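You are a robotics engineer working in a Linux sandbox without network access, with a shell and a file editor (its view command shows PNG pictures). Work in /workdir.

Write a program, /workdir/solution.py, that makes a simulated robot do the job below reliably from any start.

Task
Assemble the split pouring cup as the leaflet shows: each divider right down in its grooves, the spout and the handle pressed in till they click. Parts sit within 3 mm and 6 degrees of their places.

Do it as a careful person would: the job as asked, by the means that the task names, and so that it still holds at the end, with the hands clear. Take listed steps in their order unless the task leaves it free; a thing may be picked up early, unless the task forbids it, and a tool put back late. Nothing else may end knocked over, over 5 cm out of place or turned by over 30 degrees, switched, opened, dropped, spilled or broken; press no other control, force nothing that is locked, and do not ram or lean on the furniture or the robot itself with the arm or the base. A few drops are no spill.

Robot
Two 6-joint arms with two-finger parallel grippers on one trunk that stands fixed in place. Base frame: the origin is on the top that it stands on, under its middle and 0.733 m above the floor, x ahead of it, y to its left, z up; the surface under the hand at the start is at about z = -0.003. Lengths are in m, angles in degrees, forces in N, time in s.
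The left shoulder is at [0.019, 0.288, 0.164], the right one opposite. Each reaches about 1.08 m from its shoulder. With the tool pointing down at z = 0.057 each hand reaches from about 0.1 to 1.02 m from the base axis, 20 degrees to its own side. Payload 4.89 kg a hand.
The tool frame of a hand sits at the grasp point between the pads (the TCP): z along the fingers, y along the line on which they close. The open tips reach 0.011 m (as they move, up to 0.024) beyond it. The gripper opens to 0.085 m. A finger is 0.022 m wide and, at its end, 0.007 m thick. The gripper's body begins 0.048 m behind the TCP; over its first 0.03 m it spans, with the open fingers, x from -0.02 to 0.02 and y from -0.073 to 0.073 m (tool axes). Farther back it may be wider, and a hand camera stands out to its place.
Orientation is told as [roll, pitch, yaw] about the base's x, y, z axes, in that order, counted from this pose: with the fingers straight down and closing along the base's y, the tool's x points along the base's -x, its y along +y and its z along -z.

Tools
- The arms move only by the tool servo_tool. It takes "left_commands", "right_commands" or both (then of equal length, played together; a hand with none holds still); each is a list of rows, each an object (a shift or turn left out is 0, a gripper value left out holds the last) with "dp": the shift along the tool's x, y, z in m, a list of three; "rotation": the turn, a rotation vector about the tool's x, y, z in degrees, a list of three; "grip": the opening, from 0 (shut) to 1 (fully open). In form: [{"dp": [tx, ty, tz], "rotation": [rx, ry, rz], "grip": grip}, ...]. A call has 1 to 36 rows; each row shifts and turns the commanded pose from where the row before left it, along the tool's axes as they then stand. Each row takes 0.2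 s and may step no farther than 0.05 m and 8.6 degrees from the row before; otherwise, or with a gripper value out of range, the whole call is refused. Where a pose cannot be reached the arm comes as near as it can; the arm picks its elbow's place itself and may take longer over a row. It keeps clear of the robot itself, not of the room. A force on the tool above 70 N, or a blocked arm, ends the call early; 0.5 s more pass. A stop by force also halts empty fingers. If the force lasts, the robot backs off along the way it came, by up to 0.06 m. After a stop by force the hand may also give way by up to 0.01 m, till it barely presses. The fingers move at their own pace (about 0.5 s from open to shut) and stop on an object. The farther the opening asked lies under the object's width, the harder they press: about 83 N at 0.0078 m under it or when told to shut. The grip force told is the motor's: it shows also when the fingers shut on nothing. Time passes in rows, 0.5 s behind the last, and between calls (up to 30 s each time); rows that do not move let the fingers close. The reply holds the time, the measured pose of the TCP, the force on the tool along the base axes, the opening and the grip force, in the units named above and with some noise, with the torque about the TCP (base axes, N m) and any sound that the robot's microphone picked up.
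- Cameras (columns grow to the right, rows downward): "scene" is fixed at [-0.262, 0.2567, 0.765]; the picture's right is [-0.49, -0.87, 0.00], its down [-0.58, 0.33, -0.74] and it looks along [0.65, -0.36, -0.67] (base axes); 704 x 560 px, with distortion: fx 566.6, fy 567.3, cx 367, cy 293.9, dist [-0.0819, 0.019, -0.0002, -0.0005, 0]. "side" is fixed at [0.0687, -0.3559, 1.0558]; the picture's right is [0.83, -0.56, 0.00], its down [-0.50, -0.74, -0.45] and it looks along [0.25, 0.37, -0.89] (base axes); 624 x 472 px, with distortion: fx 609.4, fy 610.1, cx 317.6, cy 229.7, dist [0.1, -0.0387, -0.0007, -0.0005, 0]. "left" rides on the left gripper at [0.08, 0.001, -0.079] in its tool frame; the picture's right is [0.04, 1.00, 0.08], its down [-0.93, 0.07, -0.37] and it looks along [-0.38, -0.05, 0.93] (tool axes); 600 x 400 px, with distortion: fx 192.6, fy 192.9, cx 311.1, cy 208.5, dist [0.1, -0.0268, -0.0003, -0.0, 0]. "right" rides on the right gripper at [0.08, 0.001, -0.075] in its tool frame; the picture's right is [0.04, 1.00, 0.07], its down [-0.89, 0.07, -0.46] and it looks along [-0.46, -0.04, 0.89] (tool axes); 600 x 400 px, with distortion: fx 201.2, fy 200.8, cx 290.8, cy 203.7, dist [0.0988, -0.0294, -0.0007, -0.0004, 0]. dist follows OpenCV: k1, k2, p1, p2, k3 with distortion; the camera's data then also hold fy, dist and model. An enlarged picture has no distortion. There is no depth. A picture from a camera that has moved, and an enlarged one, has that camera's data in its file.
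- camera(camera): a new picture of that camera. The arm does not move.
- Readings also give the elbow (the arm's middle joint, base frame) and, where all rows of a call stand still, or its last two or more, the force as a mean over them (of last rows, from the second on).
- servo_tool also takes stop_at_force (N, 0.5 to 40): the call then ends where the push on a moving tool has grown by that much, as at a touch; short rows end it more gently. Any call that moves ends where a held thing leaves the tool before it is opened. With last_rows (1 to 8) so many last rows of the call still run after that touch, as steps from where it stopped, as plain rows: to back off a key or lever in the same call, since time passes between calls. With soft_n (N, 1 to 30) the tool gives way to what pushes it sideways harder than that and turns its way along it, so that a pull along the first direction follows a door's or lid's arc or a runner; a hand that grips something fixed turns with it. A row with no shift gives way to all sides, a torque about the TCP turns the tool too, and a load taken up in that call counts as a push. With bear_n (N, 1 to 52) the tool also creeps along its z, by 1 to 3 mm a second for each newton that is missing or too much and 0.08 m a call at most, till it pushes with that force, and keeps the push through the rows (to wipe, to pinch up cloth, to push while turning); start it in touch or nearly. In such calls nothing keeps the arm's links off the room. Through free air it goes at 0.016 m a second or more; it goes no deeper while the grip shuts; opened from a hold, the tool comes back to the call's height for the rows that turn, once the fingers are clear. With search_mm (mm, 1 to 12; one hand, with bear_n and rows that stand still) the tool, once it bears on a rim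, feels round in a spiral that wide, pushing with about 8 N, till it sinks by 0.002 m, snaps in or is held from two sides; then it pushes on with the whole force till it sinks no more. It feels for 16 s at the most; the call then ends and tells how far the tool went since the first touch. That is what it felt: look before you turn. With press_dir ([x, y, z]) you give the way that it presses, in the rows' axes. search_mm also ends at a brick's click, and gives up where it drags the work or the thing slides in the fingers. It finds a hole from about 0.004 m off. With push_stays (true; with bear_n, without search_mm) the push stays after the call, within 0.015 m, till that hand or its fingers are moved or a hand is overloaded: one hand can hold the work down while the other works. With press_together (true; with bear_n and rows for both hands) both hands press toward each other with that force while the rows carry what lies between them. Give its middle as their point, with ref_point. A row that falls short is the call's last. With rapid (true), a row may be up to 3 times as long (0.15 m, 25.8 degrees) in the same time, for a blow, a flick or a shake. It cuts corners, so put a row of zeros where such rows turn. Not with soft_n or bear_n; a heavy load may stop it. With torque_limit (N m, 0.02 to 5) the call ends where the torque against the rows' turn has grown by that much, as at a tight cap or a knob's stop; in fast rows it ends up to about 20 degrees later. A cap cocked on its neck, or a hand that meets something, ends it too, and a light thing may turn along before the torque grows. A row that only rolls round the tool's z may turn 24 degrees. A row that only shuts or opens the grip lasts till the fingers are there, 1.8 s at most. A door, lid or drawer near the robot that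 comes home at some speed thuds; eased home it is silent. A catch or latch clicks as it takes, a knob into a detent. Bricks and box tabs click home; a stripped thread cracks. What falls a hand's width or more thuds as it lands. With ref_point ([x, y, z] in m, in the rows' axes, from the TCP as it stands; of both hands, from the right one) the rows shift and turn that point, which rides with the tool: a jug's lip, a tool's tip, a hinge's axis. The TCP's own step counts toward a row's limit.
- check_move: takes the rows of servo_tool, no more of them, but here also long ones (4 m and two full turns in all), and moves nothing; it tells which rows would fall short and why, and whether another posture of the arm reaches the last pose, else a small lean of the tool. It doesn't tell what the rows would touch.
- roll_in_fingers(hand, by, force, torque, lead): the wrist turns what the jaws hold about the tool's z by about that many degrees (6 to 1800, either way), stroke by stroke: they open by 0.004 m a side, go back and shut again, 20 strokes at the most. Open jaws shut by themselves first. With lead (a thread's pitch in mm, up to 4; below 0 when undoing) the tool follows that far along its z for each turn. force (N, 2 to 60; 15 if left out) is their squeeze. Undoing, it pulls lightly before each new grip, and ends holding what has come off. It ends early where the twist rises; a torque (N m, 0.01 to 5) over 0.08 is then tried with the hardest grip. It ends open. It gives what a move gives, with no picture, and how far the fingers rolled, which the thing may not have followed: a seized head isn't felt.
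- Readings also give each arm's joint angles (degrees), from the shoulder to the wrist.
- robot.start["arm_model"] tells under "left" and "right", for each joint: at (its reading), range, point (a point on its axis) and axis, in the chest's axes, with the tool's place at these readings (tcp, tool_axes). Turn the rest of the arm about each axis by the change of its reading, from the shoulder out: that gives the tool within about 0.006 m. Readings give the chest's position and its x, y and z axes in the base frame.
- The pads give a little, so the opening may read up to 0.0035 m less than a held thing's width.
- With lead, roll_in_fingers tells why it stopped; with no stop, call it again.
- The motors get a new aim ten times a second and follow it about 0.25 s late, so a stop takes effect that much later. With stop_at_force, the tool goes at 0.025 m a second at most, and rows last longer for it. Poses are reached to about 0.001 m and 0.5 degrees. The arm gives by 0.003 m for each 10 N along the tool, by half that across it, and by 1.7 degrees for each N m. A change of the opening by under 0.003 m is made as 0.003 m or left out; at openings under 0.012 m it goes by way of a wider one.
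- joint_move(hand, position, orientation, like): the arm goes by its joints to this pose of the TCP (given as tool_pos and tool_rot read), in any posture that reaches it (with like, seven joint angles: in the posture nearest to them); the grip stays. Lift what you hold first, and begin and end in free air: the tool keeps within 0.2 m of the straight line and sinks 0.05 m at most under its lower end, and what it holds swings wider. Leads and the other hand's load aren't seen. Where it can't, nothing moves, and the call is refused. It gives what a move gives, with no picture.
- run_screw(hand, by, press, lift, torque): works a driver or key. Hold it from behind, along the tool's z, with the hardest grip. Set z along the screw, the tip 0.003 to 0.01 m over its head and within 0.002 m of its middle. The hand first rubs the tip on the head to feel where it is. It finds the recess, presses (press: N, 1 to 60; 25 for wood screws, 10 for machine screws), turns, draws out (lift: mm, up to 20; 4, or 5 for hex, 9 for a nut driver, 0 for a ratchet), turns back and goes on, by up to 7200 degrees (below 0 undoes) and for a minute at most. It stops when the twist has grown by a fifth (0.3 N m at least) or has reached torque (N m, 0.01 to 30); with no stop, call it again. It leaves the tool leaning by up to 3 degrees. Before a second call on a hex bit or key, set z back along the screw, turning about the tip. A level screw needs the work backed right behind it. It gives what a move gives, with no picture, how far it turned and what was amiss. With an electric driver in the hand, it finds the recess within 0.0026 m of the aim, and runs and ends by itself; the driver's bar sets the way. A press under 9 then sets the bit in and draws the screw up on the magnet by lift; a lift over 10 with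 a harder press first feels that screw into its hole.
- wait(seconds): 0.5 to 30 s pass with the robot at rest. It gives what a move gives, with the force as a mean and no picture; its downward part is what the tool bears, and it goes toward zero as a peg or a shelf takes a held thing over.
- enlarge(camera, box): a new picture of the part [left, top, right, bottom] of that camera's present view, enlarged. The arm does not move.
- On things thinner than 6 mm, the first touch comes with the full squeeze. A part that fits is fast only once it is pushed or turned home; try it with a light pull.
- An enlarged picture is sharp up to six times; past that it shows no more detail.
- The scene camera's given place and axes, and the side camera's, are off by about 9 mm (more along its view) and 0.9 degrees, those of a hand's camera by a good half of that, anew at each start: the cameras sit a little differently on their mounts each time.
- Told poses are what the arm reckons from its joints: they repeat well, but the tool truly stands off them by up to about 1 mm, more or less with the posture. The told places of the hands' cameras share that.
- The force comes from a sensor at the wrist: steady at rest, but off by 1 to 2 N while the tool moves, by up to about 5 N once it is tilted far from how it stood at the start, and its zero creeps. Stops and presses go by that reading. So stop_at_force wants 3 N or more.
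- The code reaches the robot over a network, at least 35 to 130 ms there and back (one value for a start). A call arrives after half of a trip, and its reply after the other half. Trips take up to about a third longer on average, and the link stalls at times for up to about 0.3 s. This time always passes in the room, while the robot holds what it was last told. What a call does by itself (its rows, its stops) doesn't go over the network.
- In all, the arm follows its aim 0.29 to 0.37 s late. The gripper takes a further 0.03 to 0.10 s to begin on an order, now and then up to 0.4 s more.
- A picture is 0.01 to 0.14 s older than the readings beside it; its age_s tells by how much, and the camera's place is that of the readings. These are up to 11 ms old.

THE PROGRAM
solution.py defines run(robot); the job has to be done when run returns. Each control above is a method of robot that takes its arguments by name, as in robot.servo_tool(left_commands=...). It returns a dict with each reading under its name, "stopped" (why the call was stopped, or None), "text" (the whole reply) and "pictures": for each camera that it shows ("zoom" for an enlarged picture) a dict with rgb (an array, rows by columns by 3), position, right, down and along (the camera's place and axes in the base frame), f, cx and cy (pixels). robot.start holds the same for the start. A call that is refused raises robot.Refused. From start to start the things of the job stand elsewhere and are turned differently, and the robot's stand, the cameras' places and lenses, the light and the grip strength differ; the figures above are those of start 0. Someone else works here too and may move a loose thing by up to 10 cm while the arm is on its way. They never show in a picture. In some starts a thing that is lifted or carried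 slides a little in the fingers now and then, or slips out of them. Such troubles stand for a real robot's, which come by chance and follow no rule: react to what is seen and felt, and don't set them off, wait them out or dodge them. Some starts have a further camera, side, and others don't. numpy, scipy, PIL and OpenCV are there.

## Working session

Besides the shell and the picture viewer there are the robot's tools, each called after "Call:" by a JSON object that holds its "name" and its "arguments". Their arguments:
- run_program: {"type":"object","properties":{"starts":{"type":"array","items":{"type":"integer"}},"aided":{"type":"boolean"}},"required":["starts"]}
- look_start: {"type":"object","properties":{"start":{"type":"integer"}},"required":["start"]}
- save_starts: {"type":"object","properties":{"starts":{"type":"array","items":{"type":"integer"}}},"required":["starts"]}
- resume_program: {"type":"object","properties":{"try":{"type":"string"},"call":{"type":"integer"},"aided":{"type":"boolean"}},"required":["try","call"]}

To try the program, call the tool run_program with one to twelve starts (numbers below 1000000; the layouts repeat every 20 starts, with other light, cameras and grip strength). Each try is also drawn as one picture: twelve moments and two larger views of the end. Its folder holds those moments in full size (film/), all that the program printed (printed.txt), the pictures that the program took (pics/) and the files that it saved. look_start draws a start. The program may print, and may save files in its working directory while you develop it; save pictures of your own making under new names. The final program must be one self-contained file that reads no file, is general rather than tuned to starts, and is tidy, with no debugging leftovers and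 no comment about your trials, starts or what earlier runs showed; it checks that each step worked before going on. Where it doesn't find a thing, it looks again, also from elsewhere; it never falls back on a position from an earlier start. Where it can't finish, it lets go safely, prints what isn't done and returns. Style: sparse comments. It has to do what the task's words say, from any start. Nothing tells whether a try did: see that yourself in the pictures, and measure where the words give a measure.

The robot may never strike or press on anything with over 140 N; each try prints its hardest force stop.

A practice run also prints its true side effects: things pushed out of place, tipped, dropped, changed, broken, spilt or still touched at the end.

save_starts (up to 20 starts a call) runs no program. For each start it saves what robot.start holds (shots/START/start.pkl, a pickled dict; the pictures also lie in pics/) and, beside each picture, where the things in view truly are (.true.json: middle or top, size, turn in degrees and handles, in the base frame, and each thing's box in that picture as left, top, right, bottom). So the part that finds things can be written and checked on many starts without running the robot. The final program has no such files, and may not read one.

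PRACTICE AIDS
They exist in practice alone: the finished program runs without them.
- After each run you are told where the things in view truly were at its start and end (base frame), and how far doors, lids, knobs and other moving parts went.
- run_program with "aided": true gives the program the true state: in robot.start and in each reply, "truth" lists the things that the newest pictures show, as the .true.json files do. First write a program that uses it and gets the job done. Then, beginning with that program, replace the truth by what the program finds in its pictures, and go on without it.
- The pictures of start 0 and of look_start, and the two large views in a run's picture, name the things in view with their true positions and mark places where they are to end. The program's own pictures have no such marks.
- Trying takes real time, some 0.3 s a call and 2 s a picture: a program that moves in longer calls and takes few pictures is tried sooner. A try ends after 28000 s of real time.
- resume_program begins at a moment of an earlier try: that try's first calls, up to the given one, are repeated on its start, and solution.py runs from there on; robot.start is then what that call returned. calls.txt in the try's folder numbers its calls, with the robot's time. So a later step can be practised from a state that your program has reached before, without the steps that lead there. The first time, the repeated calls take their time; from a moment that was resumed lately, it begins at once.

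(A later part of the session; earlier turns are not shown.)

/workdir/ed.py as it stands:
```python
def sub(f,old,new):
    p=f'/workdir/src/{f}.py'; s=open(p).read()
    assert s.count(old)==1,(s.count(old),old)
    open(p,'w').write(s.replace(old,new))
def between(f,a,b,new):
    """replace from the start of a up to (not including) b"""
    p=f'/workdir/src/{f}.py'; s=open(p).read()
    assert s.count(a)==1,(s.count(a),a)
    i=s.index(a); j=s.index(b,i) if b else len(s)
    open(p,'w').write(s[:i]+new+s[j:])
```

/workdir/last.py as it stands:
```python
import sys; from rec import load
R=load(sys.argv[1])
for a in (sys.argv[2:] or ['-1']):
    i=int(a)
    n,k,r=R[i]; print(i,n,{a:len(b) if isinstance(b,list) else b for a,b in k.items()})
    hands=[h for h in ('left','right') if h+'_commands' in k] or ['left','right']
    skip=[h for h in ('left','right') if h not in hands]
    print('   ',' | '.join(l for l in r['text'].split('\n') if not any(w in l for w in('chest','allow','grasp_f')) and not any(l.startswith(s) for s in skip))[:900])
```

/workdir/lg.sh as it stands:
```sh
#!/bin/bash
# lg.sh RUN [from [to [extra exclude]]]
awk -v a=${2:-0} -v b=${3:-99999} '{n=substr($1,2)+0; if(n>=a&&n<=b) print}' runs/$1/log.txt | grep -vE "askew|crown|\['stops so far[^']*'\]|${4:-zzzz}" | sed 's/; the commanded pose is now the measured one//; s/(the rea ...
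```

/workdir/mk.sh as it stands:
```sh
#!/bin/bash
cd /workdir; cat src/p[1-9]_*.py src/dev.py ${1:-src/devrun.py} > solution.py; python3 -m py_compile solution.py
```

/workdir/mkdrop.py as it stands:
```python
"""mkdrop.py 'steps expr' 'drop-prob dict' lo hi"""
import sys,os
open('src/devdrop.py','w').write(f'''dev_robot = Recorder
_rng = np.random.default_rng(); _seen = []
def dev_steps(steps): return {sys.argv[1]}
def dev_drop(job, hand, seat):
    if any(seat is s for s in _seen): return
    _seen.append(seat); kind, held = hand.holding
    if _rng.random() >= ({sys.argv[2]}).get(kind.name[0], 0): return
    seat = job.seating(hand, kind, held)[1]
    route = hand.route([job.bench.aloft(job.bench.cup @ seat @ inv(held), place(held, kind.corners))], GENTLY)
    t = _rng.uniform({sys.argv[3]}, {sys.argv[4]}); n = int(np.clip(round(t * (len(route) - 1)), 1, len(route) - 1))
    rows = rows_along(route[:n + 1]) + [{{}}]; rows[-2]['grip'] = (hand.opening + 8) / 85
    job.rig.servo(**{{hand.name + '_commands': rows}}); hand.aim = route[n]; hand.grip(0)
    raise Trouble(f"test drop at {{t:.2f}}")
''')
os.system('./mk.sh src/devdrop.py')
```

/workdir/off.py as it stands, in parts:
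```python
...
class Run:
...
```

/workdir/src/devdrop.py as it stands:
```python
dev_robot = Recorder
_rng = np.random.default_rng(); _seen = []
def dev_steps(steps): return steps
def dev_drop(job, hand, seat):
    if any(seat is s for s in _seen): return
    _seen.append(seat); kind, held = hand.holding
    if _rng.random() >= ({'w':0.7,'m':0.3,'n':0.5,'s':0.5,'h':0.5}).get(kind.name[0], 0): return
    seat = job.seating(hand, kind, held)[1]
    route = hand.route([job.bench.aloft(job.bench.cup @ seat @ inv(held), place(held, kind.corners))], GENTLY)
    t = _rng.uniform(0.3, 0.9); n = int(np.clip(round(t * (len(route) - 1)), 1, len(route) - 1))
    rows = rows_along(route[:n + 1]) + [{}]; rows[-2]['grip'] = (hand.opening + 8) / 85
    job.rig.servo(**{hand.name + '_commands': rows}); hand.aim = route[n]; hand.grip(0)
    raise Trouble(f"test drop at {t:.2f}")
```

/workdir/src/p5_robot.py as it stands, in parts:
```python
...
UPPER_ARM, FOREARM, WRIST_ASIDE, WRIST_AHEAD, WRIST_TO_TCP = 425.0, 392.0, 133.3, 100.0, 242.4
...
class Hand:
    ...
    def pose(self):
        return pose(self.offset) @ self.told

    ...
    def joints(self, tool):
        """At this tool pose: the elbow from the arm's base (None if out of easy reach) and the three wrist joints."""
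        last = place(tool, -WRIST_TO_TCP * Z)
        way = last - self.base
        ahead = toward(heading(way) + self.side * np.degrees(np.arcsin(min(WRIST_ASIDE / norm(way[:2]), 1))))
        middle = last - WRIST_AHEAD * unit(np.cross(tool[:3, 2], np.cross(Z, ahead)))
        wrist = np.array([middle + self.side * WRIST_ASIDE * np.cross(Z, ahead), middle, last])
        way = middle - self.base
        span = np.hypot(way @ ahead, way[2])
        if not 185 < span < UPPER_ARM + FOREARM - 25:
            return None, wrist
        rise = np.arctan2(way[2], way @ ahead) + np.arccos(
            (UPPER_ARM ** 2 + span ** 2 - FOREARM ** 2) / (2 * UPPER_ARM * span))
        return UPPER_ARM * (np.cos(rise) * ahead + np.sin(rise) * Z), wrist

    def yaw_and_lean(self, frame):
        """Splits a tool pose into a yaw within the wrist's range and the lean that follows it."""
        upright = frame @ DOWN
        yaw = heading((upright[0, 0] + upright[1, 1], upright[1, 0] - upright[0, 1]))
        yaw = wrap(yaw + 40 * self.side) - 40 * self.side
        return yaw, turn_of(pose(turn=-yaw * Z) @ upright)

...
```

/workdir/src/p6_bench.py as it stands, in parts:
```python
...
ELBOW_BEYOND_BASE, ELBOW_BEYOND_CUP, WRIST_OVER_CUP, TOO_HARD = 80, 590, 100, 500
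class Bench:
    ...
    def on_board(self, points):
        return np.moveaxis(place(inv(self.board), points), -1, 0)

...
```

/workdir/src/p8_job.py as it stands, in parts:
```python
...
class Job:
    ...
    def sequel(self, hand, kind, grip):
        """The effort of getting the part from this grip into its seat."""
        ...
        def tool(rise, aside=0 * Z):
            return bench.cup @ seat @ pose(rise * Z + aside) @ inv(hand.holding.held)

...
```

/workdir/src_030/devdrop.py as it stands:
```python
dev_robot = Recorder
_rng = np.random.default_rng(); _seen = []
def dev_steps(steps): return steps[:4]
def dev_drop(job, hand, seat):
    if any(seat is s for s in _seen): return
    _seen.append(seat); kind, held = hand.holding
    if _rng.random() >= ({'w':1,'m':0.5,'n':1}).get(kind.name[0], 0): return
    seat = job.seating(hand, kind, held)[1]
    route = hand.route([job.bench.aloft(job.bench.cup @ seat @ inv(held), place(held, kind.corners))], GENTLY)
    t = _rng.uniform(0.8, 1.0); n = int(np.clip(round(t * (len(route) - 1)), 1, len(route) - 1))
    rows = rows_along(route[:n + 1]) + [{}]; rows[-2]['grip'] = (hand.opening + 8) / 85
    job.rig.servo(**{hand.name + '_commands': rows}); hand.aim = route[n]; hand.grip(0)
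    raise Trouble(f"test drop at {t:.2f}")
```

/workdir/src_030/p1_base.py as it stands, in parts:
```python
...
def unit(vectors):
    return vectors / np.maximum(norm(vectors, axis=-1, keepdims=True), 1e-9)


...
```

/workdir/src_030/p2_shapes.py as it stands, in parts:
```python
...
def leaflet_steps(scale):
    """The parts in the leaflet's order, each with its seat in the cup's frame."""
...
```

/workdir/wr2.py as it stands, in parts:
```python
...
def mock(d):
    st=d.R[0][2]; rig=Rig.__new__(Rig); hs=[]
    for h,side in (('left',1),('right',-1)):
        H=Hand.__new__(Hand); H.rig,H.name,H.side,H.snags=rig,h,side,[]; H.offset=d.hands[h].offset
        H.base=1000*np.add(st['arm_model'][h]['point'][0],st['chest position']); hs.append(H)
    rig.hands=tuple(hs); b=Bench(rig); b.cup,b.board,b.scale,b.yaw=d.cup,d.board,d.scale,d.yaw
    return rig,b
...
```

Call:
{"name": "run_program", "arguments": {"starts": [8,18,7,13,3,10]}}

```text
start 8: the program ran to its end; ended at 1633 s after 1123 calls; force stops 0; side effects: none; picture: runs/035_start8/film.png
truly, at the start (base frame, m): wide divider middle [0.385, -0.22, 0.057], turned -92.0 degrees; medium divider middle [0.398, 0.168, 0.057], turned -92.0 degrees; medium divider middle [0.382, -0.286, 0.057], turned -92.0 degrees; narrow divider middle [0.387, -0.153, 0.057], turned -92.0 degrees; narrow divider middle [0.4, 0.234, 0.057], turned -92.0 degrees; cup spout middle [0.28, -0.17, 0.045], turned 45.0 degrees; cup handle middle [0.281, 0.217, 0.049], turned -167.0 degrees; split cup leaflet middle [0.623, 0.001, 0.125], turned -92.0 degrees; split pouring cup middle [0.392, 0.009, 0.046], turned 178.0 degrees; split cup work board middle [0.364, 0.01, 0.032], turned -92.0 degrees
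truly, at the end (base frame, m): wide divider middle [0.393, 0.005, 0.057], turned -7.0 degrees; medium divider middle [0.409, 0.003, 0.057], turned 173.0 degrees; medium divider middle [0.377, 0.006, 0.057], turned -7.0 degrees; narrow divider middle [0.362, 0.009, 0.057], turned -7.0 degrees; narrow divider middle [0.424, 0.002, 0.057], turned -7.0 degrees; cup spout middle [0.385, -0.064, 0.079], turned 173.0 degrees; cup handle middle [0.402, 0.08, 0.059], turned 174.0 degrees
wide divider: stopped in row 7 (right hand): the held thing left the tool; the commanded pose is now the measured one
wide divider: stopped in row 6 (right hand): the held thing left the tool; the commanded pose is now the measured one
wide divider: test drop at 0.89
medium divider: test drop at 0.39
narrow divider: test drop at 0.61
narrow divider: the narrow divider has moved
narrow divider: the fingers met something on their way
narrow divider: stopped in row 12 (left hand): the held thing left the tool; the commanded pose is now the measured one
narrow divider: the fingers met something on their way
narrow divider: the fingers met something on their way
spout: test drop at 0.50
spout: an arm fell short of its aim
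spout: an arm fell short of its aim
spout: an arm fell short of its aim
spout: an arm fell short of its aim
spout: an arm fell short of its aim
handle: the handle sticks
handle: test drop at 0.89
The cup is assembled.

start 18: the program ran to its end; ended at 977 s after 652 calls; force stops 0; side effects: none; picture: runs/035_start18/film.png
truly, at the start (base frame, m): wide divider middle [0.275, -0.186, 0.058], turned -104.0 degrees; medium divider middle [0.37, 0.195, 0.058], turned -104.0 degrees; medium divider middle [0.259, -0.251, 0.058], turned -104.0 degrees; narrow divider middle [0.291, -0.121, 0.058], turned -104.0 degrees; narrow divider middle [0.386, 0.26, 0.058], turned -104.0 degrees; cup spout middle [0.175, -0.12, 0.046], turned 36.0 degrees; cup handle middle [0.265, 0.268, 0.05], turned -179.0 degrees; split cup leaflet middle [0.555, -0.018, 0.126], turned -104.0 degrees; split pouring cup middle [0.331, 0.038, 0.047], turned 166.0 degrees; split cup work board middle [0.303, 0.045, 0.032], turned -104.0 degrees
truly, at the end (base frame, m): wide divider middle [0.331, 0.037, 0.058], turned 164.0 degrees; medium divider middle [0.347, 0.034, 0.058], turned 164.0 degrees; medium divider middle [0.316, 0.043, 0.058], turned 164.0 degrees; narrow divider middle [0.301, 0.046, 0.058], turned 164.0 degrees; narrow divider middle [0.362, 0.029, 0.058], turned 164.0 degrees; cup spout middle [0.311, -0.03, 0.08], turned 163.0 degrees; cup handle middle [0.352, 0.111, 0.06], turned 165.0 degrees
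wide divider: stopped in row 6 (left hand): the held thing left the tool; the commanded pose is now the measured one
wide divider: test drop at 0.53
spout: test drop at 0.36
The cup is assembled.

start 7: the program ran to its end; ended at 1204 s after 792 calls; force stops 0; side effects: none; picture: runs/035_start7/film.png
truly, at the start (base frame, m): wide divider middle [0.397, -0.222, 0.057], turned -76.0 degrees; medium divider middle [0.306, 0.147, 0.057], turned -76.0 degrees; medium divider middle [0.413, -0.285, 0.057], turned -76.0 degrees; narrow divider middle [0.382, -0.159, 0.057], turned -76.0 degrees; narrow divider middle [0.291, 0.21, 0.057], turned -76.0 degrees; cup spout middle [0.291, -0.217, 0.045], turned -116.0 degrees; cup handle middle [0.184, 0.162, 0.049], turned -151.0 degrees; split cup leaflet middle [0.57, 0.056, 0.127], turned -77.0 degrees; split pouring cup middle [0.344, -0.005, 0.046], turned -166.0 degrees; split cup work board middle [0.317, -0.012, 0.032], turned -76.0 degrees
truly, at the end (base frame, m): wide divider middle [0.345, -0.005, 0.057], turned -165.0 degrees; medium divider middle [0.329, -0.009, 0.057], turned -165.0 degrees; medium divider middle [0.359, -0.001, 0.057], turned 15.0 degrees; narrow divider middle [0.374, 0.003, 0.057], turned -165.0 degrees; narrow divider middle [0.315, -0.012, 0.057], turned -165.0 degrees; cup spout middle [0.363, -0.071, 0.079], turned -164.0 degrees; cup handle middle [0.325, 0.066, 0.059], turned -165.0 degrees
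wide divider: test drop at 0.55
medium divider: test drop at 0.46
narrow divider: test drop at 0.49
spout: test drop at 0.53
The cup is assembled.

start 13: the program ran to its end; ended at 1508 s after 960 calls; force stops 0; side effects: none; picture: runs/035_start13/film.png
truly, at the start (base frame, m): wide divider middle [0.377, -0.219, 0.061], turned -95.0 degrees; medium divider middle [0.413, 0.16, 0.061], turned -95.0 degrees; medium divider middle [0.37, -0.284, 0.061], turned -95.0 degrees; narrow divider middle [0.383, -0.155, 0.061], turned -95.0 degrees; narrow divider middle [0.419, 0.225, 0.061], turned -95.0 degrees; cup spout middle [0.278, -0.179, 0.05], turned -135.0 degrees; cup handle middle [0.302, 0.215, 0.053], turned -170.0 degrees; split cup leaflet middle [0.629, -0.019, 0.131], turned -95.0 degrees; split pouring cup middle [0.398, 0.004, 0.051], turned 175.0 degrees; split cup work board middle [0.37, 0.006, 0.037], turned -95.0 degrees
truly, at the end (base frame, m): wide divider middle [0.399, 0.003, 0.061], turned -9.0 degrees; medium divider middle [0.384, 0.006, 0.061], turned 171.0 degrees; medium divider middle [0.414, 0.0, 0.061], turned 171.0 degrees; narrow divider middle [0.429, -0.002, 0.061], turned 171.0 degrees; narrow divider middle [0.369, 0.008, 0.061], turned -9.0 degrees; cup spout middle [0.388, -0.065, 0.083], turned 169.0 degrees; cup handle middle [0.41, 0.076, 0.063], turned 172.0 degrees
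wide divider: test drop at 0.66
medium divider: test drop at 0.71
medium divider: test drop at 0.71
medium divider: stopped in row 23 (right hand): the held thing left the tool; the commanded pose is now the measured one
narrow divider: test drop at 0.66
narrow divider: test drop at 0.73
The cup is assembled.

start 3: the program ran to its end; ended at 1163 s after 743 calls; force stops 0; side effects: none; picture: runs/035_start3/film.png
truly, at the start (base frame, m): wide divider middle [0.367, -0.258, 0.06], turned -94.0 degrees; medium divider middle [0.394, 0.12, 0.06], turned -94.0 degrees; medium divider middle [0.362, -0.323, 0.06], turned -94.0 degrees; narrow divider middle [0.371, -0.193, 0.06], turned -94.0 degrees; narrow divider middle [0.399, 0.185, 0.06], turned -94.0 degrees; cup spout middle [0.261, -0.212, 0.049], turned 46.0 degrees; cup handle middle [0.282, 0.173, 0.053], turned -169.0 degrees; split cup leaflet middle [0.614, -0.052, 0.131], turned -94.0 degrees; split pouring cup middle [0.383, -0.035, 0.05], turned 176.0 degrees; split cup work board middle [0.355, -0.033, 0.036], turned -94.0 degrees
truly, at the end (base frame, m): wide divider middle [0.382, -0.038, 0.06], turned -2.0 degrees; medium divider middle [0.367, -0.038, 0.06], turned 178.0 degrees; medium divider middle [0.398, -0.038, 0.06], turned -2.0 degrees; narrow divider middle [0.352, -0.038, 0.06], turned 178.0 degrees; narrow divider middle [0.412, -0.039, 0.06], turned 178.0 degrees; cup spout middle [0.38, -0.107, 0.082], turned 177.0 degrees; cup handle middle [0.384, 0.035, 0.062], turned 178.0 degrees
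wide divider: test drop at 0.83
wide divider: the wide divider sticks
narrow divider: stopped in row 7 (right hand): the held thing left the tool; the commanded pose is now the measured one
The cup is assembled.

start 10: the program ran to its end; ended at 1249 s after 819 calls; force stops 1, the hardest at 70 N; side effects: none; picture: runs/035_start10/film.png
truly, at the start (base frame, m): wide divider middle [0.407, -0.129, 0.063], turned -86.0 degrees; medium divider middle [0.377, 0.266, 0.063], turned -86.0 degrees; medium divider middle [0.412, -0.197, 0.063], turned -86.0 degrees; narrow divider middle [0.402, -0.062, 0.063], turned -86.0 degrees; narrow divider middle [0.371, 0.333, 0.063], turned -86.0 degrees; cup spout middle [0.299, -0.108, 0.051], turned -126.0 degrees; cup handle middle [0.253, 0.301, 0.055], turned -161.0 degrees; split cup leaflet middle [0.621, 0.119, 0.131], turned -86.0 degrees; split pouring cup middle [0.389, 0.101, 0.052], turned -176.0 degrees; split cup work board middle [0.36, 0.099, 0.038], turned -86.0 degrees
truly, at the end (base frame, m): wide divider middle [0.388, 0.101, 0.063], turned 2.0 degrees; medium divider middle [0.371, 0.1, 0.063], turned -178.0 degrees; medium divider middle [0.404, 0.101, 0.063], turned 2.0 degrees; narrow divider middle [0.419, 0.102, 0.063], turned -178.0 degrees; narrow divider middle [0.356, 0.1, 0.063], turned -178.0 degrees; cup spout middle [0.389, 0.029, 0.086], turned -178.0 degrees; cup handle middle [0.385, 0.178, 0.065], turned -178.0 degrees
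wide divider: test drop at 0.82
wide divider: the grip missed
wide divider: the wide divider sticks
medium divider: test drop at 0.77
narrow divider: stopped in row 4 (left hand): the held thing left the tool; the commanded pose is now the measured one
narrow divider: stopped in row 7 (left hand): the held thing left the tool; the commanded pose is now the measured one
narrow divider: stopped in row 12 (left hand): the held thing left the tool; the commanded pose is now the measured one
handle: test drop at 0.81
The cup is assembled.
```

```bash
cd /workdir && grep -h -E "leant|hardest press|blocked" runs/035*/log.txt | cut -c1-160 | sort | uniq -c | head -5; n=$(grep -m1 "TROUBLE an arm fell" runs/035_start8/log.txt | sed -E 's/\[([0-9]+)\].*/\1/'); echo $n; awk -v a=$((n-22)) -v b=$((n+75)) '{k=substr($1,2)+0; if(k>=a&&k<=b) print}' runs/035_start8/log.txt | grep -vE "released|lumps|terrain|cup moved" | sed 's/array//; s/  */ /g' | cut -c1-230 | head -48; python3 last.py 035_start8 $n | cut -c1-800
```

```text
862
[843] gripped right 15.1 15.048 [ 0.7 -0.2 -0.2] 50.8
[843] way out [ 0. 0. 25.]
[845] meeting 219.66 235.209 (87.96429601667967, ([ 0.16, -82.51, -0. ])) (-91.60603313569729, array([ -0.46, -82.51, 0. ]))
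[852] meet spout left [1. 0.91 0.97] d [-0.9 0.2 1.5] r [-0.2 -6.3 -1. ]
[857] gripped left 37.9 37.77 [ 1.1 -2.1 1.6] 76.4
[862] >> 1253.8 ["left hand out of reach, approached as far as the arm can: row 1 (row 1: the arm can't take that pose from this posture; short by 0.01 m and 7.0 degrees)"]
[862] TROUBLE an arm fell short of its aim
[866] >> 1259.7 ["left hand out of reach, approached as far as the arm can: row 1 (row 1: the arm can't take that pose from this posture; short by 0.013 m and 8.0 degrees)"]
[866] TROUBLE an arm fell short of its aim
[870] >> 1265.5 ["left hand out of reach, approached as far as the arm can: row 1 (row 1: the arm can't take that pose from this posture; short by 0.013 m and 8.0 degrees)"]
[870] TROUBLE an arm fell short of its aim
[874] >> 1271.3 ["left hand out of reach, approached as far as the arm can: row 1 (row 1: the arm can't take that pose from this posture; short by 0.013 m and 8.0 degrees)"]
[874] TROUBLE an arm fell short of its aim
[878] >> 1277.3 ["left hand out of reach, approached as far as the arm can: row 1 (row 1: the arm can't take that pose from this posture; short by 0.012 m and 8.0 degrees)"]
[878] TROUBLE an arm fell short of its aim
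[893] seated spout right [0. 0.14] d [-13. 11.2 27.6] r [ -6.1 -41. 20.9]
[901] seated spout left [0. 0.] d [ 86.8 24.9 -127.1] r [-19.1 39. -0.1]
[917] find spout left [0.03 0.62] d [-134. -3.4 12.4] r [ 45.6 13.2 -124.2]
[919] find spout left [0.88 0.93 0.92] d [-122.7 0.2 9.7] r [-0.1 31.8 2.1]
[919] plan 136.703 left True 37.77 hindrance 0.0 [3.55 0. 4.67] [ 0.26 0. -0.97] (0.12275981937835923, ([ 0.47, 16.79, -0. ]))
[922] pre spout left 1.0 d [-122.7 0.2 9.7] r [-0.1 31.8 2.1]
[928] gripped left 37.6 37.77 [ 0.1 -0.4 0.3] 76.5
[928] way out [ 0. 0. 25.]
862 servo_tool {'left_commands': 12}
    time_s: 1253.8 | left_tool_pos: [0.443, 0.033, 0.2366] | left_tool_rot: [28.1, -88.3, -120.8] | left_force: [0.2, -1.1, 1.3] | left_wrist_torque: [0.26, -0.06, 0.07] | left_gripper_width: 0.0379 | left_joint angles: [1.6, 6.5, 0.0, 130.1, 100.6, 1.9, -126.8] | left_elbow: [0.108, 0.4119, 0.5857] | left hand out of reach, approached as far as the arm can: row 1 (row 1: the arm can't take that pose from this posture; short by 0.01 m and 7.0 degrees)
```

```bash
cd /workdir && grep -n -E "[67][0-9](\.[0-9])? N" runs/035_start10/log.txt | cut -c1-260 | head -3; n=$(grep -m1 -E "70(\.[0-9])? N" runs/035_start10/log.txt | sed -E 's/\[([0-9]+)\].*/\1/'); ./lg.sh 035_start10 $((n-14)) $((n+12)) | cut -c1-150 | tail -32
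```

```text
32:[133]    >> 208.2 ['stopped in row 3 (right hand): the force on the tool passed its limit at 70 N (the readings are from after the stop); the commanded pose is now the measured one']
[124] find wide right [0.54 0.21] d [ 39.2 -121. -4.8] r [-43.2 19. 84.8]
[126] find wide right [0.8 0.74 0.99] d [ -8.7 -117.1 16.1] r [ 55.8 -76.9 -56.1]
[126] terrain False 17.867 False
[126] plan 483.72 right False 73.508 hindrance 83.602 [29.53 -6. 36.75] [ 0. -1. 0.] (94.20944757751579, ([ 0.08, 17.87, 0. ]))
[129] pre wide right 0.8708333333333333 d [ -8.7 -117.1 16.1] r [ 55.8 -76.9 -56.1]
[133] >> 208.2 ['stopped in row 3 (right hand): the force on the tool passed its limit at 70 N ']
[133] gripped right 73.6 73.508 [-0.4 0.8 1.1] 57.6
[133] way out [-79.79 -5.85 0.11]
[134] TROUBLE the wide sticks
[135] released 85.1 0.1 [ 0.7 -0.5 -0.4]
[137] released 80.0 0.0 [-1.4 0. 0.3]
[141] SHORT 4.571
```

```bash
cd /workdir && cat > sing.py <<'E'
from wr2 import *
import sys
if len(sys.argv)>1:
  rows=[]
  for p in sorted(glob.glob('runs/0[123]*/record.pkl')):
    run=p.split('/')[1]
    if int(run[:3])<18: continue
    try: d=Run(run)
    except Exception: continue
    m=min((abs(r[h+'_joint angles'][5]),run,i,h,'out of reach' in r['text']) for i,(nm,k,r) in enumerate(d.R) if nm=='servo_tool' for h in ('left','right'))
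    rows.append(m)
  print(sorted(rows)[:10])
for run in ('035_start8','035_start18','035_start7','035_start10'):
    d=Run(run); rig,b=mock(d); job=Job.__new__(Job); job.rig,job.bench=rig,b; out=[]
    for kind,seat in [leaflet_steps(d.scale)[i] for i in (3,5,6)]:
        job.seat,job.sequels=seat,{}
        c=np.array([[job.sequel(h,kind,g) for h in rig.hands] for g in kind.spare_grips[::5]])
        out.append(f'{kind.name} {(c<500).sum()}/{c.size} {np.median(c[c<500]):.0f}')
    print(run,out)
E
timeout 280 python3 sing.py all
python3 - <<'E'
from ed import *
sub('p5_robot','''        middle = last - WRIST_AHEAD * unit(np.cross(tool[:3, 2], np.cross(Z, ahead)))
''','''        bend = np.cross(tool[:3, 2], np.cross(Z, ahead))
        middle = last - WRIST_AHEAD * unit(bend)
''')
sub('p5_robot','''        if not 185 < span < UPPER_ARM + FOREARM - 25:
''','''        if not 185 < span < UPPER_ARM + FOREARM - 25 or norm(bend) < 0.2:  # a straight wrist locks
''')
E
echo after; timeout 280 python3 sing.py
```

```text
after
035_start8 ['narrow divider 102/116 192', 'spout 42/42 217', 'handle 88/116 213']
035_start18 ['narrow divider 102/116 185', 'spout 42/42 211', 'handle 98/116 205']
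035_start7 ['narrow divider 102/108 190', 'spout 42/42 212', 'handle 95/116 204']
035_start10 ['narrow divider 102/116 194', 'spout 42/42 219', 'handle 100/116 220']
```

```bash
cd /workdir && sed -i 's/norm(bend) < 0.2:/norm(bend) < 0.0:/' src/p5_robot.py && OMP_NUM_THREADS=1 timeout 540 python3 -u sing.py; sed -i 's/norm(bend) < 0.0:/norm(bend) < 0.2:/' src/p5_robot.py; grep -n "norm(bend)" src/p5_robot.py
```

```text
035_start8 ['narrow divider 102/116 192', 'spout 42/42 217', 'handle 100/116 216']
035_start18 ['narrow divider 102/116 185', 'spout 42/42 211', 'handle 98/116 205']
035_start7 ['narrow divider 102/108 190', 'spout 42/42 212', 'handle 100/116 205']
035_start10 ['narrow divider 102/116 194', 'spout 42/42 219', 'handle 100/116 218']
62:        if not 185 < span < UPPER_ARM + FOREARM - 25 or norm(bend) < 0.2:  # a straight wrist locks
```

```bash
cd /workdir && python3 mkdrop.py 'steps[:1]+steps[5:]' "{'w':1,'s':1,'h':1}" 0.3 0.8
```

```text
(no output)
```

Call:
{"name": "run_program", "arguments": {"starts": [8,7,15,1,12,6]}}

```text
start 8: the program ran to its end; ended at 734 s after 481 calls; force stops 0; side effects: none; picture: runs/036_start8/film.png
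truly, at the start (base frame, m): wide divider middle [0.385, -0.22, 0.057], turned -92.0 degrees; medium divider middle [0.398, 0.168, 0.057], turned -92.0 degrees; medium divider middle [0.382, -0.286, 0.057], turned -92.0 degrees; narrow divider middle [0.387, -0.153, 0.057], turned -92.0 degrees; narrow divider middle [0.4, 0.234, 0.057], turned -92.0 degrees; cup spout middle [0.28, -0.17, 0.045], turned 45.0 degrees; cup handle middle [0.281, 0.217, 0.049], turned -167.0 degrees; split cup leaflet middle [0.623, 0.001, 0.125], turned -92.0 degrees; split pouring cup middle [0.392, 0.009, 0.046], turned 178.0 degrees; split cup work board middle [0.364, 0.01, 0.032], turned -92.0 degrees
truly, at the end (base frame, m): wide divider middle [0.393, 0.008, 0.057], turned -2.0 degrees; medium divider middle [0.398, 0.168, 0.057], turned -92.0 degrees; medium divider middle [0.382, -0.286, 0.057], turned -92.0 degrees; narrow divider middle [0.387, -0.154, 0.057], turned -92.0 degrees; narrow divider middle [0.4, 0.234, 0.057], turned -92.0 degrees; cup spout middle [0.39, -0.062, 0.079], turned 178.0 degrees; cup handle middle [0.395, 0.083, 0.059], turned 178.0 degrees
wide divider: test drop at 0.80
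spout: test drop at 0.59
handle: test drop at 0.31
handle: the finger tips didn't land where they should
handle: the finger tips didn't land where they should
The cup is assembled.

start 7: the program ran to its end; ended at 876 s after 545 calls; force stops 0; side effects: none; picture: runs/036_start7/film.png
truly, at the start (base frame, m): wide divider middle [0.397, -0.222, 0.057], turned -76.0 degrees; medium divider middle [0.306, 0.147, 0.057], turned -76.0 degrees; medium divider middle [0.413, -0.285, 0.057], turned -76.0 degrees; narrow divider middle [0.382, -0.159, 0.057], turned -76.0 degrees; narrow divider middle [0.291, 0.21, 0.057], turned -76.0 degrees; cup spout middle [0.291, -0.217, 0.045], turned -116.0 degrees; cup handle middle [0.184, 0.162, 0.049], turned -151.0 degrees; split cup leaflet middle [0.57, 0.056, 0.127], turned -77.0 degrees; split pouring cup middle [0.344, -0.005, 0.046], turned -166.0 degrees; split cup work board middle [0.317, -0.012, 0.032], turned -76.0 degrees
truly, at the end (base frame, m): wide divider middle [0.345, -0.002, 0.057], turned 14.0 degrees; medium divider middle [0.306, 0.152, 0.057], turned -76.0 degrees; medium divider middle [0.413, -0.279, 0.057], turned -76.0 degrees; narrow divider middle [0.39, -0.151, 0.063], turned -76.0 degrees; narrow divider middle [0.291, 0.215, 0.057], turned -76.0 degrees; cup spout middle [0.362, -0.069, 0.079], turned -166.0 degrees; cup handle middle [0.327, 0.069, 0.059], turned -166.0 degrees
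wide divider: test drop at 0.38
spout: test drop at 0.74
handle: test drop at 0.50
The cup is assembled.

start 15: the program ran to its end; ended at 1014 s after 614 calls; force stops 0; side effects: pressed on wallx- with the arm or base; picture: runs/036_start15/film.png
truly, at the start (base frame, m): wide divider middle [0.25, -0.151, 0.056], turned -104.0 degrees; medium divider middle [0.343, 0.235, 0.056], turned -104.0 degrees; medium divider middle [0.235, -0.216, 0.056], turned -104.0 degrees; narrow divider middle [0.266, -0.085, 0.056], turned -104.0 degrees; narrow divider middle [0.359, 0.301, 0.056], turned -104.0 degrees; cup spout middle [0.154, -0.095, 0.044], turned -144.0 degrees; cup handle middle [0.237, 0.308, 0.048], turned -179.0 degrees; split cup leaflet middle [0.53, 0.022, 0.123], turned -104.0 degrees; split pouring cup middle [0.305, 0.076, 0.045], turned 166.0 degrees
truly, at the end (base frame, m): wide divider middle [0.304, 0.075, 0.056], turned 167.0 degrees; medium divider middle [0.343, 0.235, 0.056], turned -104.0 degrees; medium divider middle [0.235, -0.216, 0.056], turned -104.0 degrees; narrow divider middle [0.266, -0.085, 0.056], turned -104.0 degrees; narrow divider middle [0.359, 0.301, 0.056], turned -104.0 degrees; cup spout middle [0.188, 0.11, 0.016], turned 112.0 degrees; cup handle middle [0.237, 0.308, 0.048], turned -179.0 degrees
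st drop at 0.45
spout: stopped in row 9 (right hand): the arm was blocked; the commanded pose is now the measured one
spout: stopped in row 5 (right hand): the arm was blocked (forearm on something outside); the commanded pose is now the measured one
spout: stopped in row 9 (right hand): the arm was blocked; the commanded pose is now the measured one
spout: stopped in row 11 (right hand): the arm was blocked; the commanded pose is now the measured one
spout: stopped in row 4 (right hand): the arm was blocked (forearm on something outside); the commanded pose is now the measured one
spout: stopped in row 5 (right hand): the arm was blocked (forearm on something outside); the commanded pose is now the measured one
spout: stopped in row 6 (right hand): the arm was blocked (forearm on something outside); the commanded pose is now the measured one
spout: stopped in row 5 (right hand): the arm was blocked (forearm on something outside); the commanded pose is now the measured one
spout: stopped in row 10 (right hand): the arm was blocked; the commanded pose is now the measured one
spout: stopped in row 4 (right hand): the arm was blocked (forearm on something outside); the commanded pose is now the measured one
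spout: stopped in row 4 (right hand): the arm was blocked (forearm on something outside); the commanded pose is now the measured one
spout: stopped in row 4 (right hand): the arm was blocked (forearm on something outside); the commanded pose is now the measured one
spout: stopped in row 6 (right hand): the arm was blocked (forearm on something outside); the commanded pose is now the measured one
spout: stopped in row 10 (right hand): the arm was blocked; the commanded pose is now the measured one
spout: stopped in row 6 (right hand): the arm was blocked (forearm on something outside); the commanded pose is now the measured one
spout: stopped in row 10 (right hand): the arm was blocked (forearm on something outside); the commanded pose is now the measured one
spout: stopped in row 7 (right hand): the arm was blocked (forearm on something outside); the commanded pose is now the measured one
spout: stopped in row 11 (right hand): the arm was blocked; the commanded pose is now the measured one
spout: stopped in row 4 (right hand): the arm was blocked (forearm on something outside); the commanded pose is now the measured one
Stopped: the spout didn't stay in its place. Not in place: medium divider, medium divider, narrow divider, narrow divider, spout, handle.

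start 1: the program ran to its end; ended at 1026 s after 647 calls; force stops 0; side effects: none; picture: runs/036_start1/film.png
truly, at the start (base frame, m): wide divider middle [0.405, -0.253, 0.059], turned -84.0 degrees; medium divider middle [0.36, 0.148, 0.059], turned -84.0 degrees; medium divider middle [0.412, -0.322, 0.059], turned -84.0 degrees; narrow divider middle [0.397, -0.185, 0.059], turned -84.0 degrees; narrow divider middle [0.352, 0.216, 0.059], turned -84.0 degrees; cup spout middle [0.293, -0.234, 0.047], turned -124.0 degrees; cup handle middle [0.233, 0.181, 0.051], turned -159.0 degrees; split cup leaflet middle [0.623, -0.004, 0.125], turned -84.0 degrees; split pouring cup middle [0.378, -0.017, 0.048], turned -174.0 degrees; split cup work board middle [0.349, -0.021, 0.033], turned -84.0 degrees
truly, at the end (base frame, m): wide divider middle [0.378, -0.016, 0.059], turned 6.0 degrees; medium divider middle [0.36, 0.148, 0.059], turned -84.0 degrees; medium divider middle [0.412, -0.322, 0.059], turned -84.0 degrees; narrow divider middle [0.397, -0.186, 0.059], turned -84.0 degrees; narrow divider middle [0.352, 0.216, 0.059], turned -84.0 degrees; cup spout middle [0.386, -0.09, 0.082], turned -174.0 degrees; cup handle middle [0.37, 0.061, 0.061], turned -174.0 degrees
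wide divider: test drop at 0.71
wide divider: an arm fell short of its aim
spout: test drop at 0.78
handle: test drop at 0.52
handle: the finger tips didn't land where they should
The cup is assembled.

start 12: the program ran to its end; ended at 779 s after 495 calls; force stops 0; side effects: none; picture: runs/036_start12/film.png
truly, at the start (base frame, m): wide divider middle [0.348, -0.242, 0.067], turned -94.0 degrees; medium divider middle [0.378, 0.162, 0.067], turned -94.0 degrees; medium divider middle [0.343, -0.312, 0.067], turned -94.0 degrees; narrow divider middle [0.353, -0.173, 0.067], turned -94.0 degrees; narrow divider middle [0.383, 0.229, 0.067], turned -94.0 degrees; cup spout middle [0.242, -0.204, 0.054], turned -134.0 degrees; cup handle middle [0.259, 0.216, 0.058], turned -169.0 degrees; split cup leaflet middle [0.608, -0.039, 0.132], turned -94.0 degrees; split pouring cup middle [0.365, -0.007, 0.055], turned 176.0 degrees; split cup work board middle [0.336, -0.004, 0.04], turned -94.0 degrees
truly, at the end (base frame, m): wide divider middle [0.365, -0.006, 0.067], turned 175.0 degrees; medium divider middle [0.378, 0.162, 0.067], turned -94.0 degrees; medium divider middle [0.343, -0.312, 0.067], turned -94.0 degrees; narrow divider middle [0.353, -0.173, 0.067], turned -94.0 degrees; narrow divider middle [0.383, 0.229, 0.067], turned -94.0 degrees; cup spout middle [0.359, -0.079, 0.09], turned 175.0 degrees; cup handle middle [0.372, 0.072, 0.069], turned 175.0 degrees
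wide divider: test drop at 0.50
spout: test drop at 0.68
handle: test drop at 0.42
handle: the fingers met something on their way
handle: the fingers met something on their way
The cup is assembled.

start 6: the program ran to its end; ended at 887 s after 541 calls; force stops 0; side effects: none; picture: runs/036_start6/film.png
truly, at the start (base frame, m): wide divider middle [0.393, -0.271, 0.059], turned -80.0 degrees; medium divider middle [0.321, 0.128, 0.059], turned -80.0 degrees; medium divider middle [0.405, -0.339, 0.059], turned -80.0 degrees; narrow divider middle [0.381, -0.203, 0.059], turned -80.0 degrees; narrow divider middle [0.308, 0.196, 0.059], turned -80.0 degrees; cup spout middle [0.28, -0.259, 0.047], turned -120.0 degrees; cup handle middle [0.191, 0.152, 0.051], turned -155.0 degrees; split cup leaflet middle [0.593, -0.007, 0.125], turned -80.0 degrees; split pouring cup middle [0.35, -0.037, 0.048], turned -170.0 degrees
truly, at the end (base frame, m): wide divider middle [0.352, -0.037, 0.059], turned -170.0 degrees; medium divider middle [0.321, 0.128, 0.059], turned -80.0 degrees; medium divider middle [0.405, -0.339, 0.059], turned -80.0 degrees; narrow divider middle [0.381, -0.203, 0.059], turned -80.0 degrees; narrow divider middle [0.308, 0.196, 0.059], turned -80.0 degrees; cup spout middle [0.364, -0.109, 0.083], turned -170.0 degrees; cup handle middle [0.337, 0.04, 0.062], turned -170.0 degrees
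wide divider: test drop at 0.44
spout: test drop at 0.37
spout: the finger tips didn't land where they should
handle: test drop at 0.43
The cup is assembled.
```

```bash
cd /workdir && n=$(grep -m1 "blocked" runs/036_start15/log.txt | sed -E 's/\[([0-9]+)\].*/\1/'); echo $n; awk -v a=$((n-16)) -v b=$((n+50)) '{k=substr($1,2)+0; if(k>=a&&k<=b) print}' runs/036_start15/log.txt | grep -vE "released|terrain|cup moved|TROUBLE" | sed 's/array//; s/  */ /g' | cut -c1-200 | head -20; python3 - <<'E'
from wr2 import *
d=Run('036_start15'); rig,b=mock(d); H=rig.hands[1]
print('base on board',b.on_board(H.base),'room',max(ELBOW_BEYOND_BASE, ELBOW_BEYOND_CUP - abs(b.on_board(H.base)[1])),'yaw',b.yaw)
n=0
for i,(nm,k,r) in enumerate(d.R):
    if nm=='servo_tool' and 'blocked' in r['text'] and n<6:
        n+=1
        prev=[x for x in d.R[:i] if x[0]=='servo_tool'][-1][2]; rig.readings=prev; t0=H.pose
        rig.readings=r
        print(i,'from',b.on_board(t0[:3,3]).round(),round(H.yaw_and_lean(t0)[0]),'at',b.on_board(H.pose[:3,3]).round(),H.yaw_and_lean(H.pose),'elbow',b.on_board(1000*np.array(r['right_elbow'])).round(),r['right_joint angles'])
        t=t0; E=[]
        for row in k['right_commands']:
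            t=t@pose(1000*np.array(row['dp']),row['rotation']); e=H.joints(t)[0]; E.append(None if e is None else round(b.on_board(e+H.base)[1]))
        print('    goal',b.on_board(t[:3,3]).round(),round(H.yaw_and_lean(t)[0]),'elbow y',E)
E
```

```text
326
[315] lumps spout [(8636, -70, -173, 12)]
[321] find spout left [0.28 0. ] d [ -83. -172.5 5.5] r [ 22.5 25.5 -17.9]
[323] find spout left [0.84 0.94 0.93] d [ -66.6 -177.3 11.9] r [ 49.6 -31.2 -112.9]
[323] plan 248.202 right True 2.853 hindrance 4.006 [ 0.02 17.88 8.36] [ 0.26 0. -0.97] (39.12525636102143, ([-41.66, -11.18, -0. ]))
[326] >> 524.9 ['the right forearm leant on something, up to 92 N', 'hardest press of base, trunk or arm so far: 36 N', 'stopped in row 9 (right hand): the arm was blocked; the commanded pose is now t
[327] >> 526.3 ['the right forearm leant on something, up to 12 N', 'hardest press of base, trunk or arm so far: 36 N']
[328] >> 528.4 ['hardest press of base, trunk or arm so far: 36 N']
[329] >> 530.0 ['hardest press of base, trunk or arm so far: 36 N']
[330] >> 532.2 ['the right forearm leant on something, up to 75 N', 'hardest press of base, trunk or arm so far: 70 N', 'stopped in row 5 (right hand): the arm was blocked (forearm on something outsid
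[331] >> 533.6 ['hardest press of base, trunk or arm so far: 70 N']
[332] >> 535.7 ['hardest press of base, trunk or arm so far: 70 N']
[333] >> 537.0 ['hardest press of base, trunk or arm so far: 70 N']
[334] >> 539.0 ['hardest press of base, trunk or arm so far: 70 N']
[335] >> 540.5 ['hardest press of base, trunk or arm so far: 70 N']
[336] >> 542.7 ['hardest press of base, trunk or arm so far: 70 N']
[337] >> 545.8 ['hardest press of base, trunk or arm so far: 70 N']
[340] >> 547.8 ['hardest press of base, trunk or arm so far: 70 N']
[343] >> 549.8 ['hardest press of base, trunk or arm so far: 70 N']
[345] lumps spout [(8597, -70, -173, 12)]
[346] >> 553.2 ['hardest press of base, trunk or arm so far: 70 N']
base on board [-122.05 -539.35  159.08] room 80 yaw -13.503990826862818
326 from [ 208. -389.  579.] 46 at [  52. -272.  368.] (42.27802126217986, array([-21.25,  -5.01,   0.  ])) elbow [-264. -688.  531.] [34.5, -28.9, 0.0, 112.0, 91.2, 110.4, -9.2]
    goal [-105. -153.   89.] 39 elbow y [-554, -573, -598, -628, -659, -685, -700, -701, -687, -659, -618, -568, -514, -489, -461, -461]
330 from [  52. -271.  368.] 42 at [  45. -256.  390.] (42.00719447789743, array([-21.45,  -4.81,  -0.  ])) elbow [-246. -681.  540.] [37.6, -26.3, 0.0, 107.2, 87.7, 110.9, -5.7]
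    goal [  35. -264.  414.] 42 elbow y [-692, -692, -692, -692, -692, -691, -691]
356 from [ 208. -389.  579.] 47 at [  52. -256.  361.] (41.71843999572269, array([-22.14,  -5.13,   0.  ])) elbow [-247. -682.  539.] [37.1, -26.5, 0.0, 111.8, 92.6, 111.6, -6.0]
    goal [-108. -156.   88.] 39 elbow y [-554, -573, -599, -629, -660, -686, -702, -703, -689, -659, -618, -567, -512, -488, -459, -459]
409 from [ 208. -387.  579.] 46 at [  35. -213.  311.] (28.934138749955565, array([ -0.39, -18.7 ,   0.  ])) elbow [-293. -689.  518.] [29.5, -32.3, 0.0, 123.8, 110.3, 90.6, 0.5]
    goal [ -79. -104.   81.] 19 elbow y [-550, -561, -575, -593, -615, -639, -665, -687, -702, -705, -694, -664, -619, -562, -529, -492, -492]
413 from [  35. -213.  311.] 29 at [  33. -203.  322.] (28.736288099722742, array([ -0.39, -18.1 ,   0.  ])) elbow [-280. -686.  525.] [31.3, -30.4, 0.0, 121.1, 108.8, 91.2, 2.3]
    goal [  23. -223.  358.] 29 elbow y [-697, -699, -701, -702, -704, -704]
417 from [  34. -203.  322.] 29 at [  29. -197.  345.] (28.622595430988554, array([ -0.48, -17.6 ,   0.  ])) elbow [-270. -685.  530.] [32.9, -29.2, 0.0, 117.0, 105.3, 91.8, 4.0]
    goal [  22. -213.  369.] 29 elbow y [-693, -695, -697, -698, -700, -700]
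```

View /workdir/runs/036_start15/film.png

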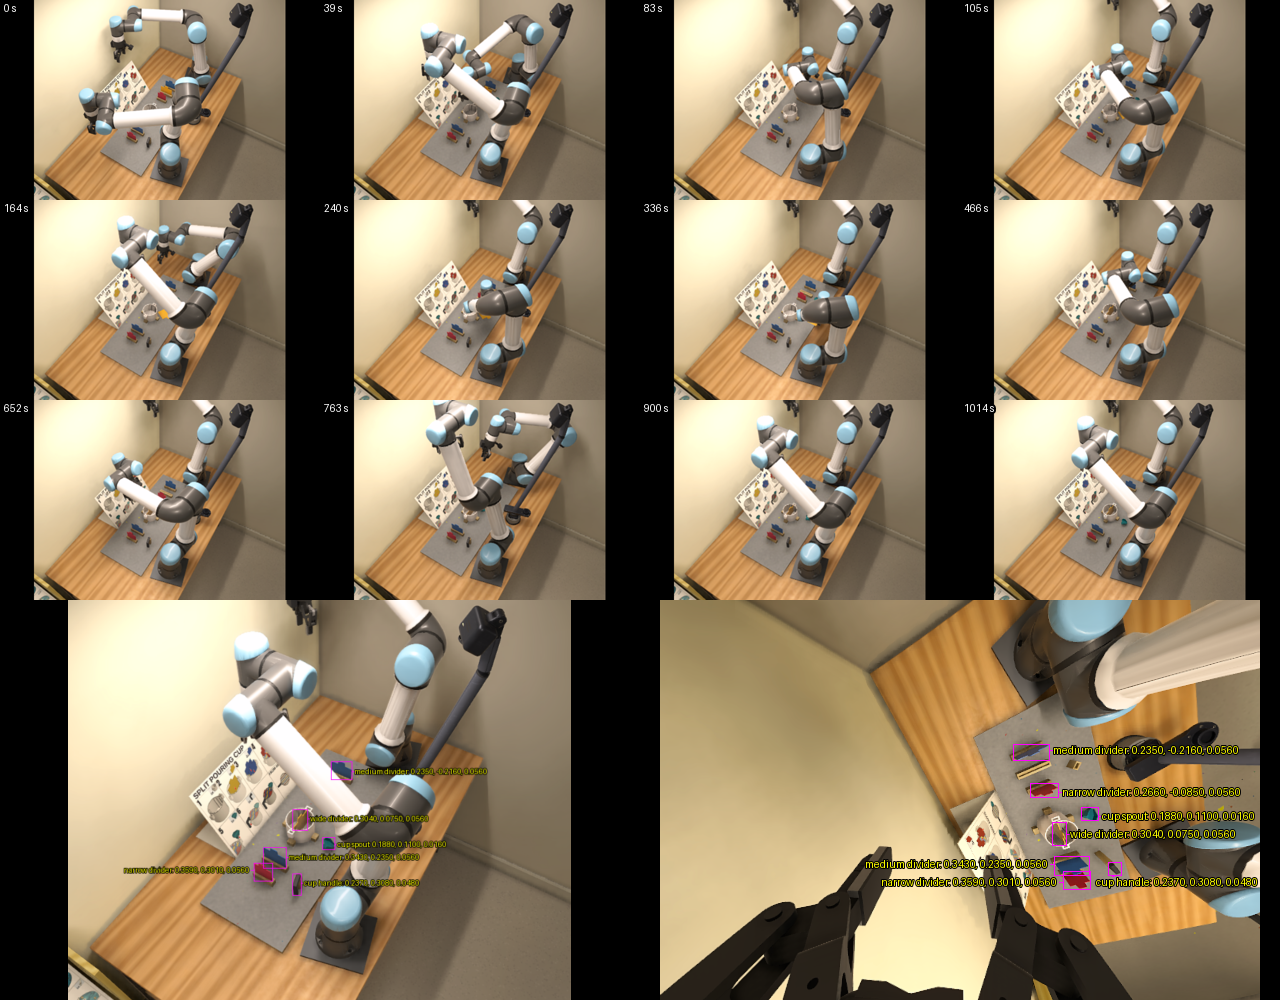

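```bash
cd /workdir && sed -i "s/if not rows or 'dp' not in rows\[0\]/if not rows or any('dp' not in w for w in rows)/" jut.py && timeout 500 python3 jut.py 2>&1 | grep -v Warn
```

```text
  if np.nanmax(E)>room-0 or np.isnan(E).any(): out.append((round(np.nanmax(E)-room),round(np.nanmax(E)+base),p[5:-4],i,H.name[0],'ends',np.round(np.array([E[0],E[-1]])-room).tolist(),b.on_board(T[0][:3,3]).round().astype(int).tolist(),b.on_board(T[-1][:3,3]).round().astype(int).tolist(),int(np.isnan(E).sum())))
  if np.nanmax(E)>room-0 or np.isnan(E).any(): out.append((round(np.nanmax(E)-room),round(np.nanmax(E)+base),p[5:-4],i,H.name[0],'ends',np.round(np.array([E[0],E[-1]])-room).tolist(),b.on_board(T[0][:3,3]).round().astype(int).tolist(),b.on_board(T[-1][:3,3]).round().astype(int).tolist(),int(np.isnan(E).sum())))
multiprocessing.pool.RemoteTraceback: 
"""
Traceback (most recent call last):
  File "/workdir/jut.py", line 18, in one
    if np.nanmax(E)>room-0 or np.isnan(E).any(): out.append((round(np.nanmax(E)-room),round(np.nanmax(E)+base),p[5:-4],i,H.name[0],'ends',np.round(np.array([E[0],E[-1]])-room).tolist(),b.on_board(T[0][:3,3]).round().astype(int).tolist(),b.on_board(T[-1][:3,3]).round().astype(int).tolist(),int(np.isnan(E).sum())))
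                                                             ~~~~~^^^^^^^^^^^^^^^^^^^
ValueError: cannot convert float NaN to integer
"""

The above exception was the direct cause of the following exception:

Traceback (most recent call last):
  File "/workdir/jut.py", line 22, in <module>
    out=sorted(sum(Pool(4).map(one,sorted(glob.glob('slim/*.pkl'))),[]),reverse=True)
                   ~~~~~~~~~~~^^^^^^^^^^^^^^^^^^^^^^^^^^^^^^^^^^^^^
ValueError: cannot convert float NaN to integer
```

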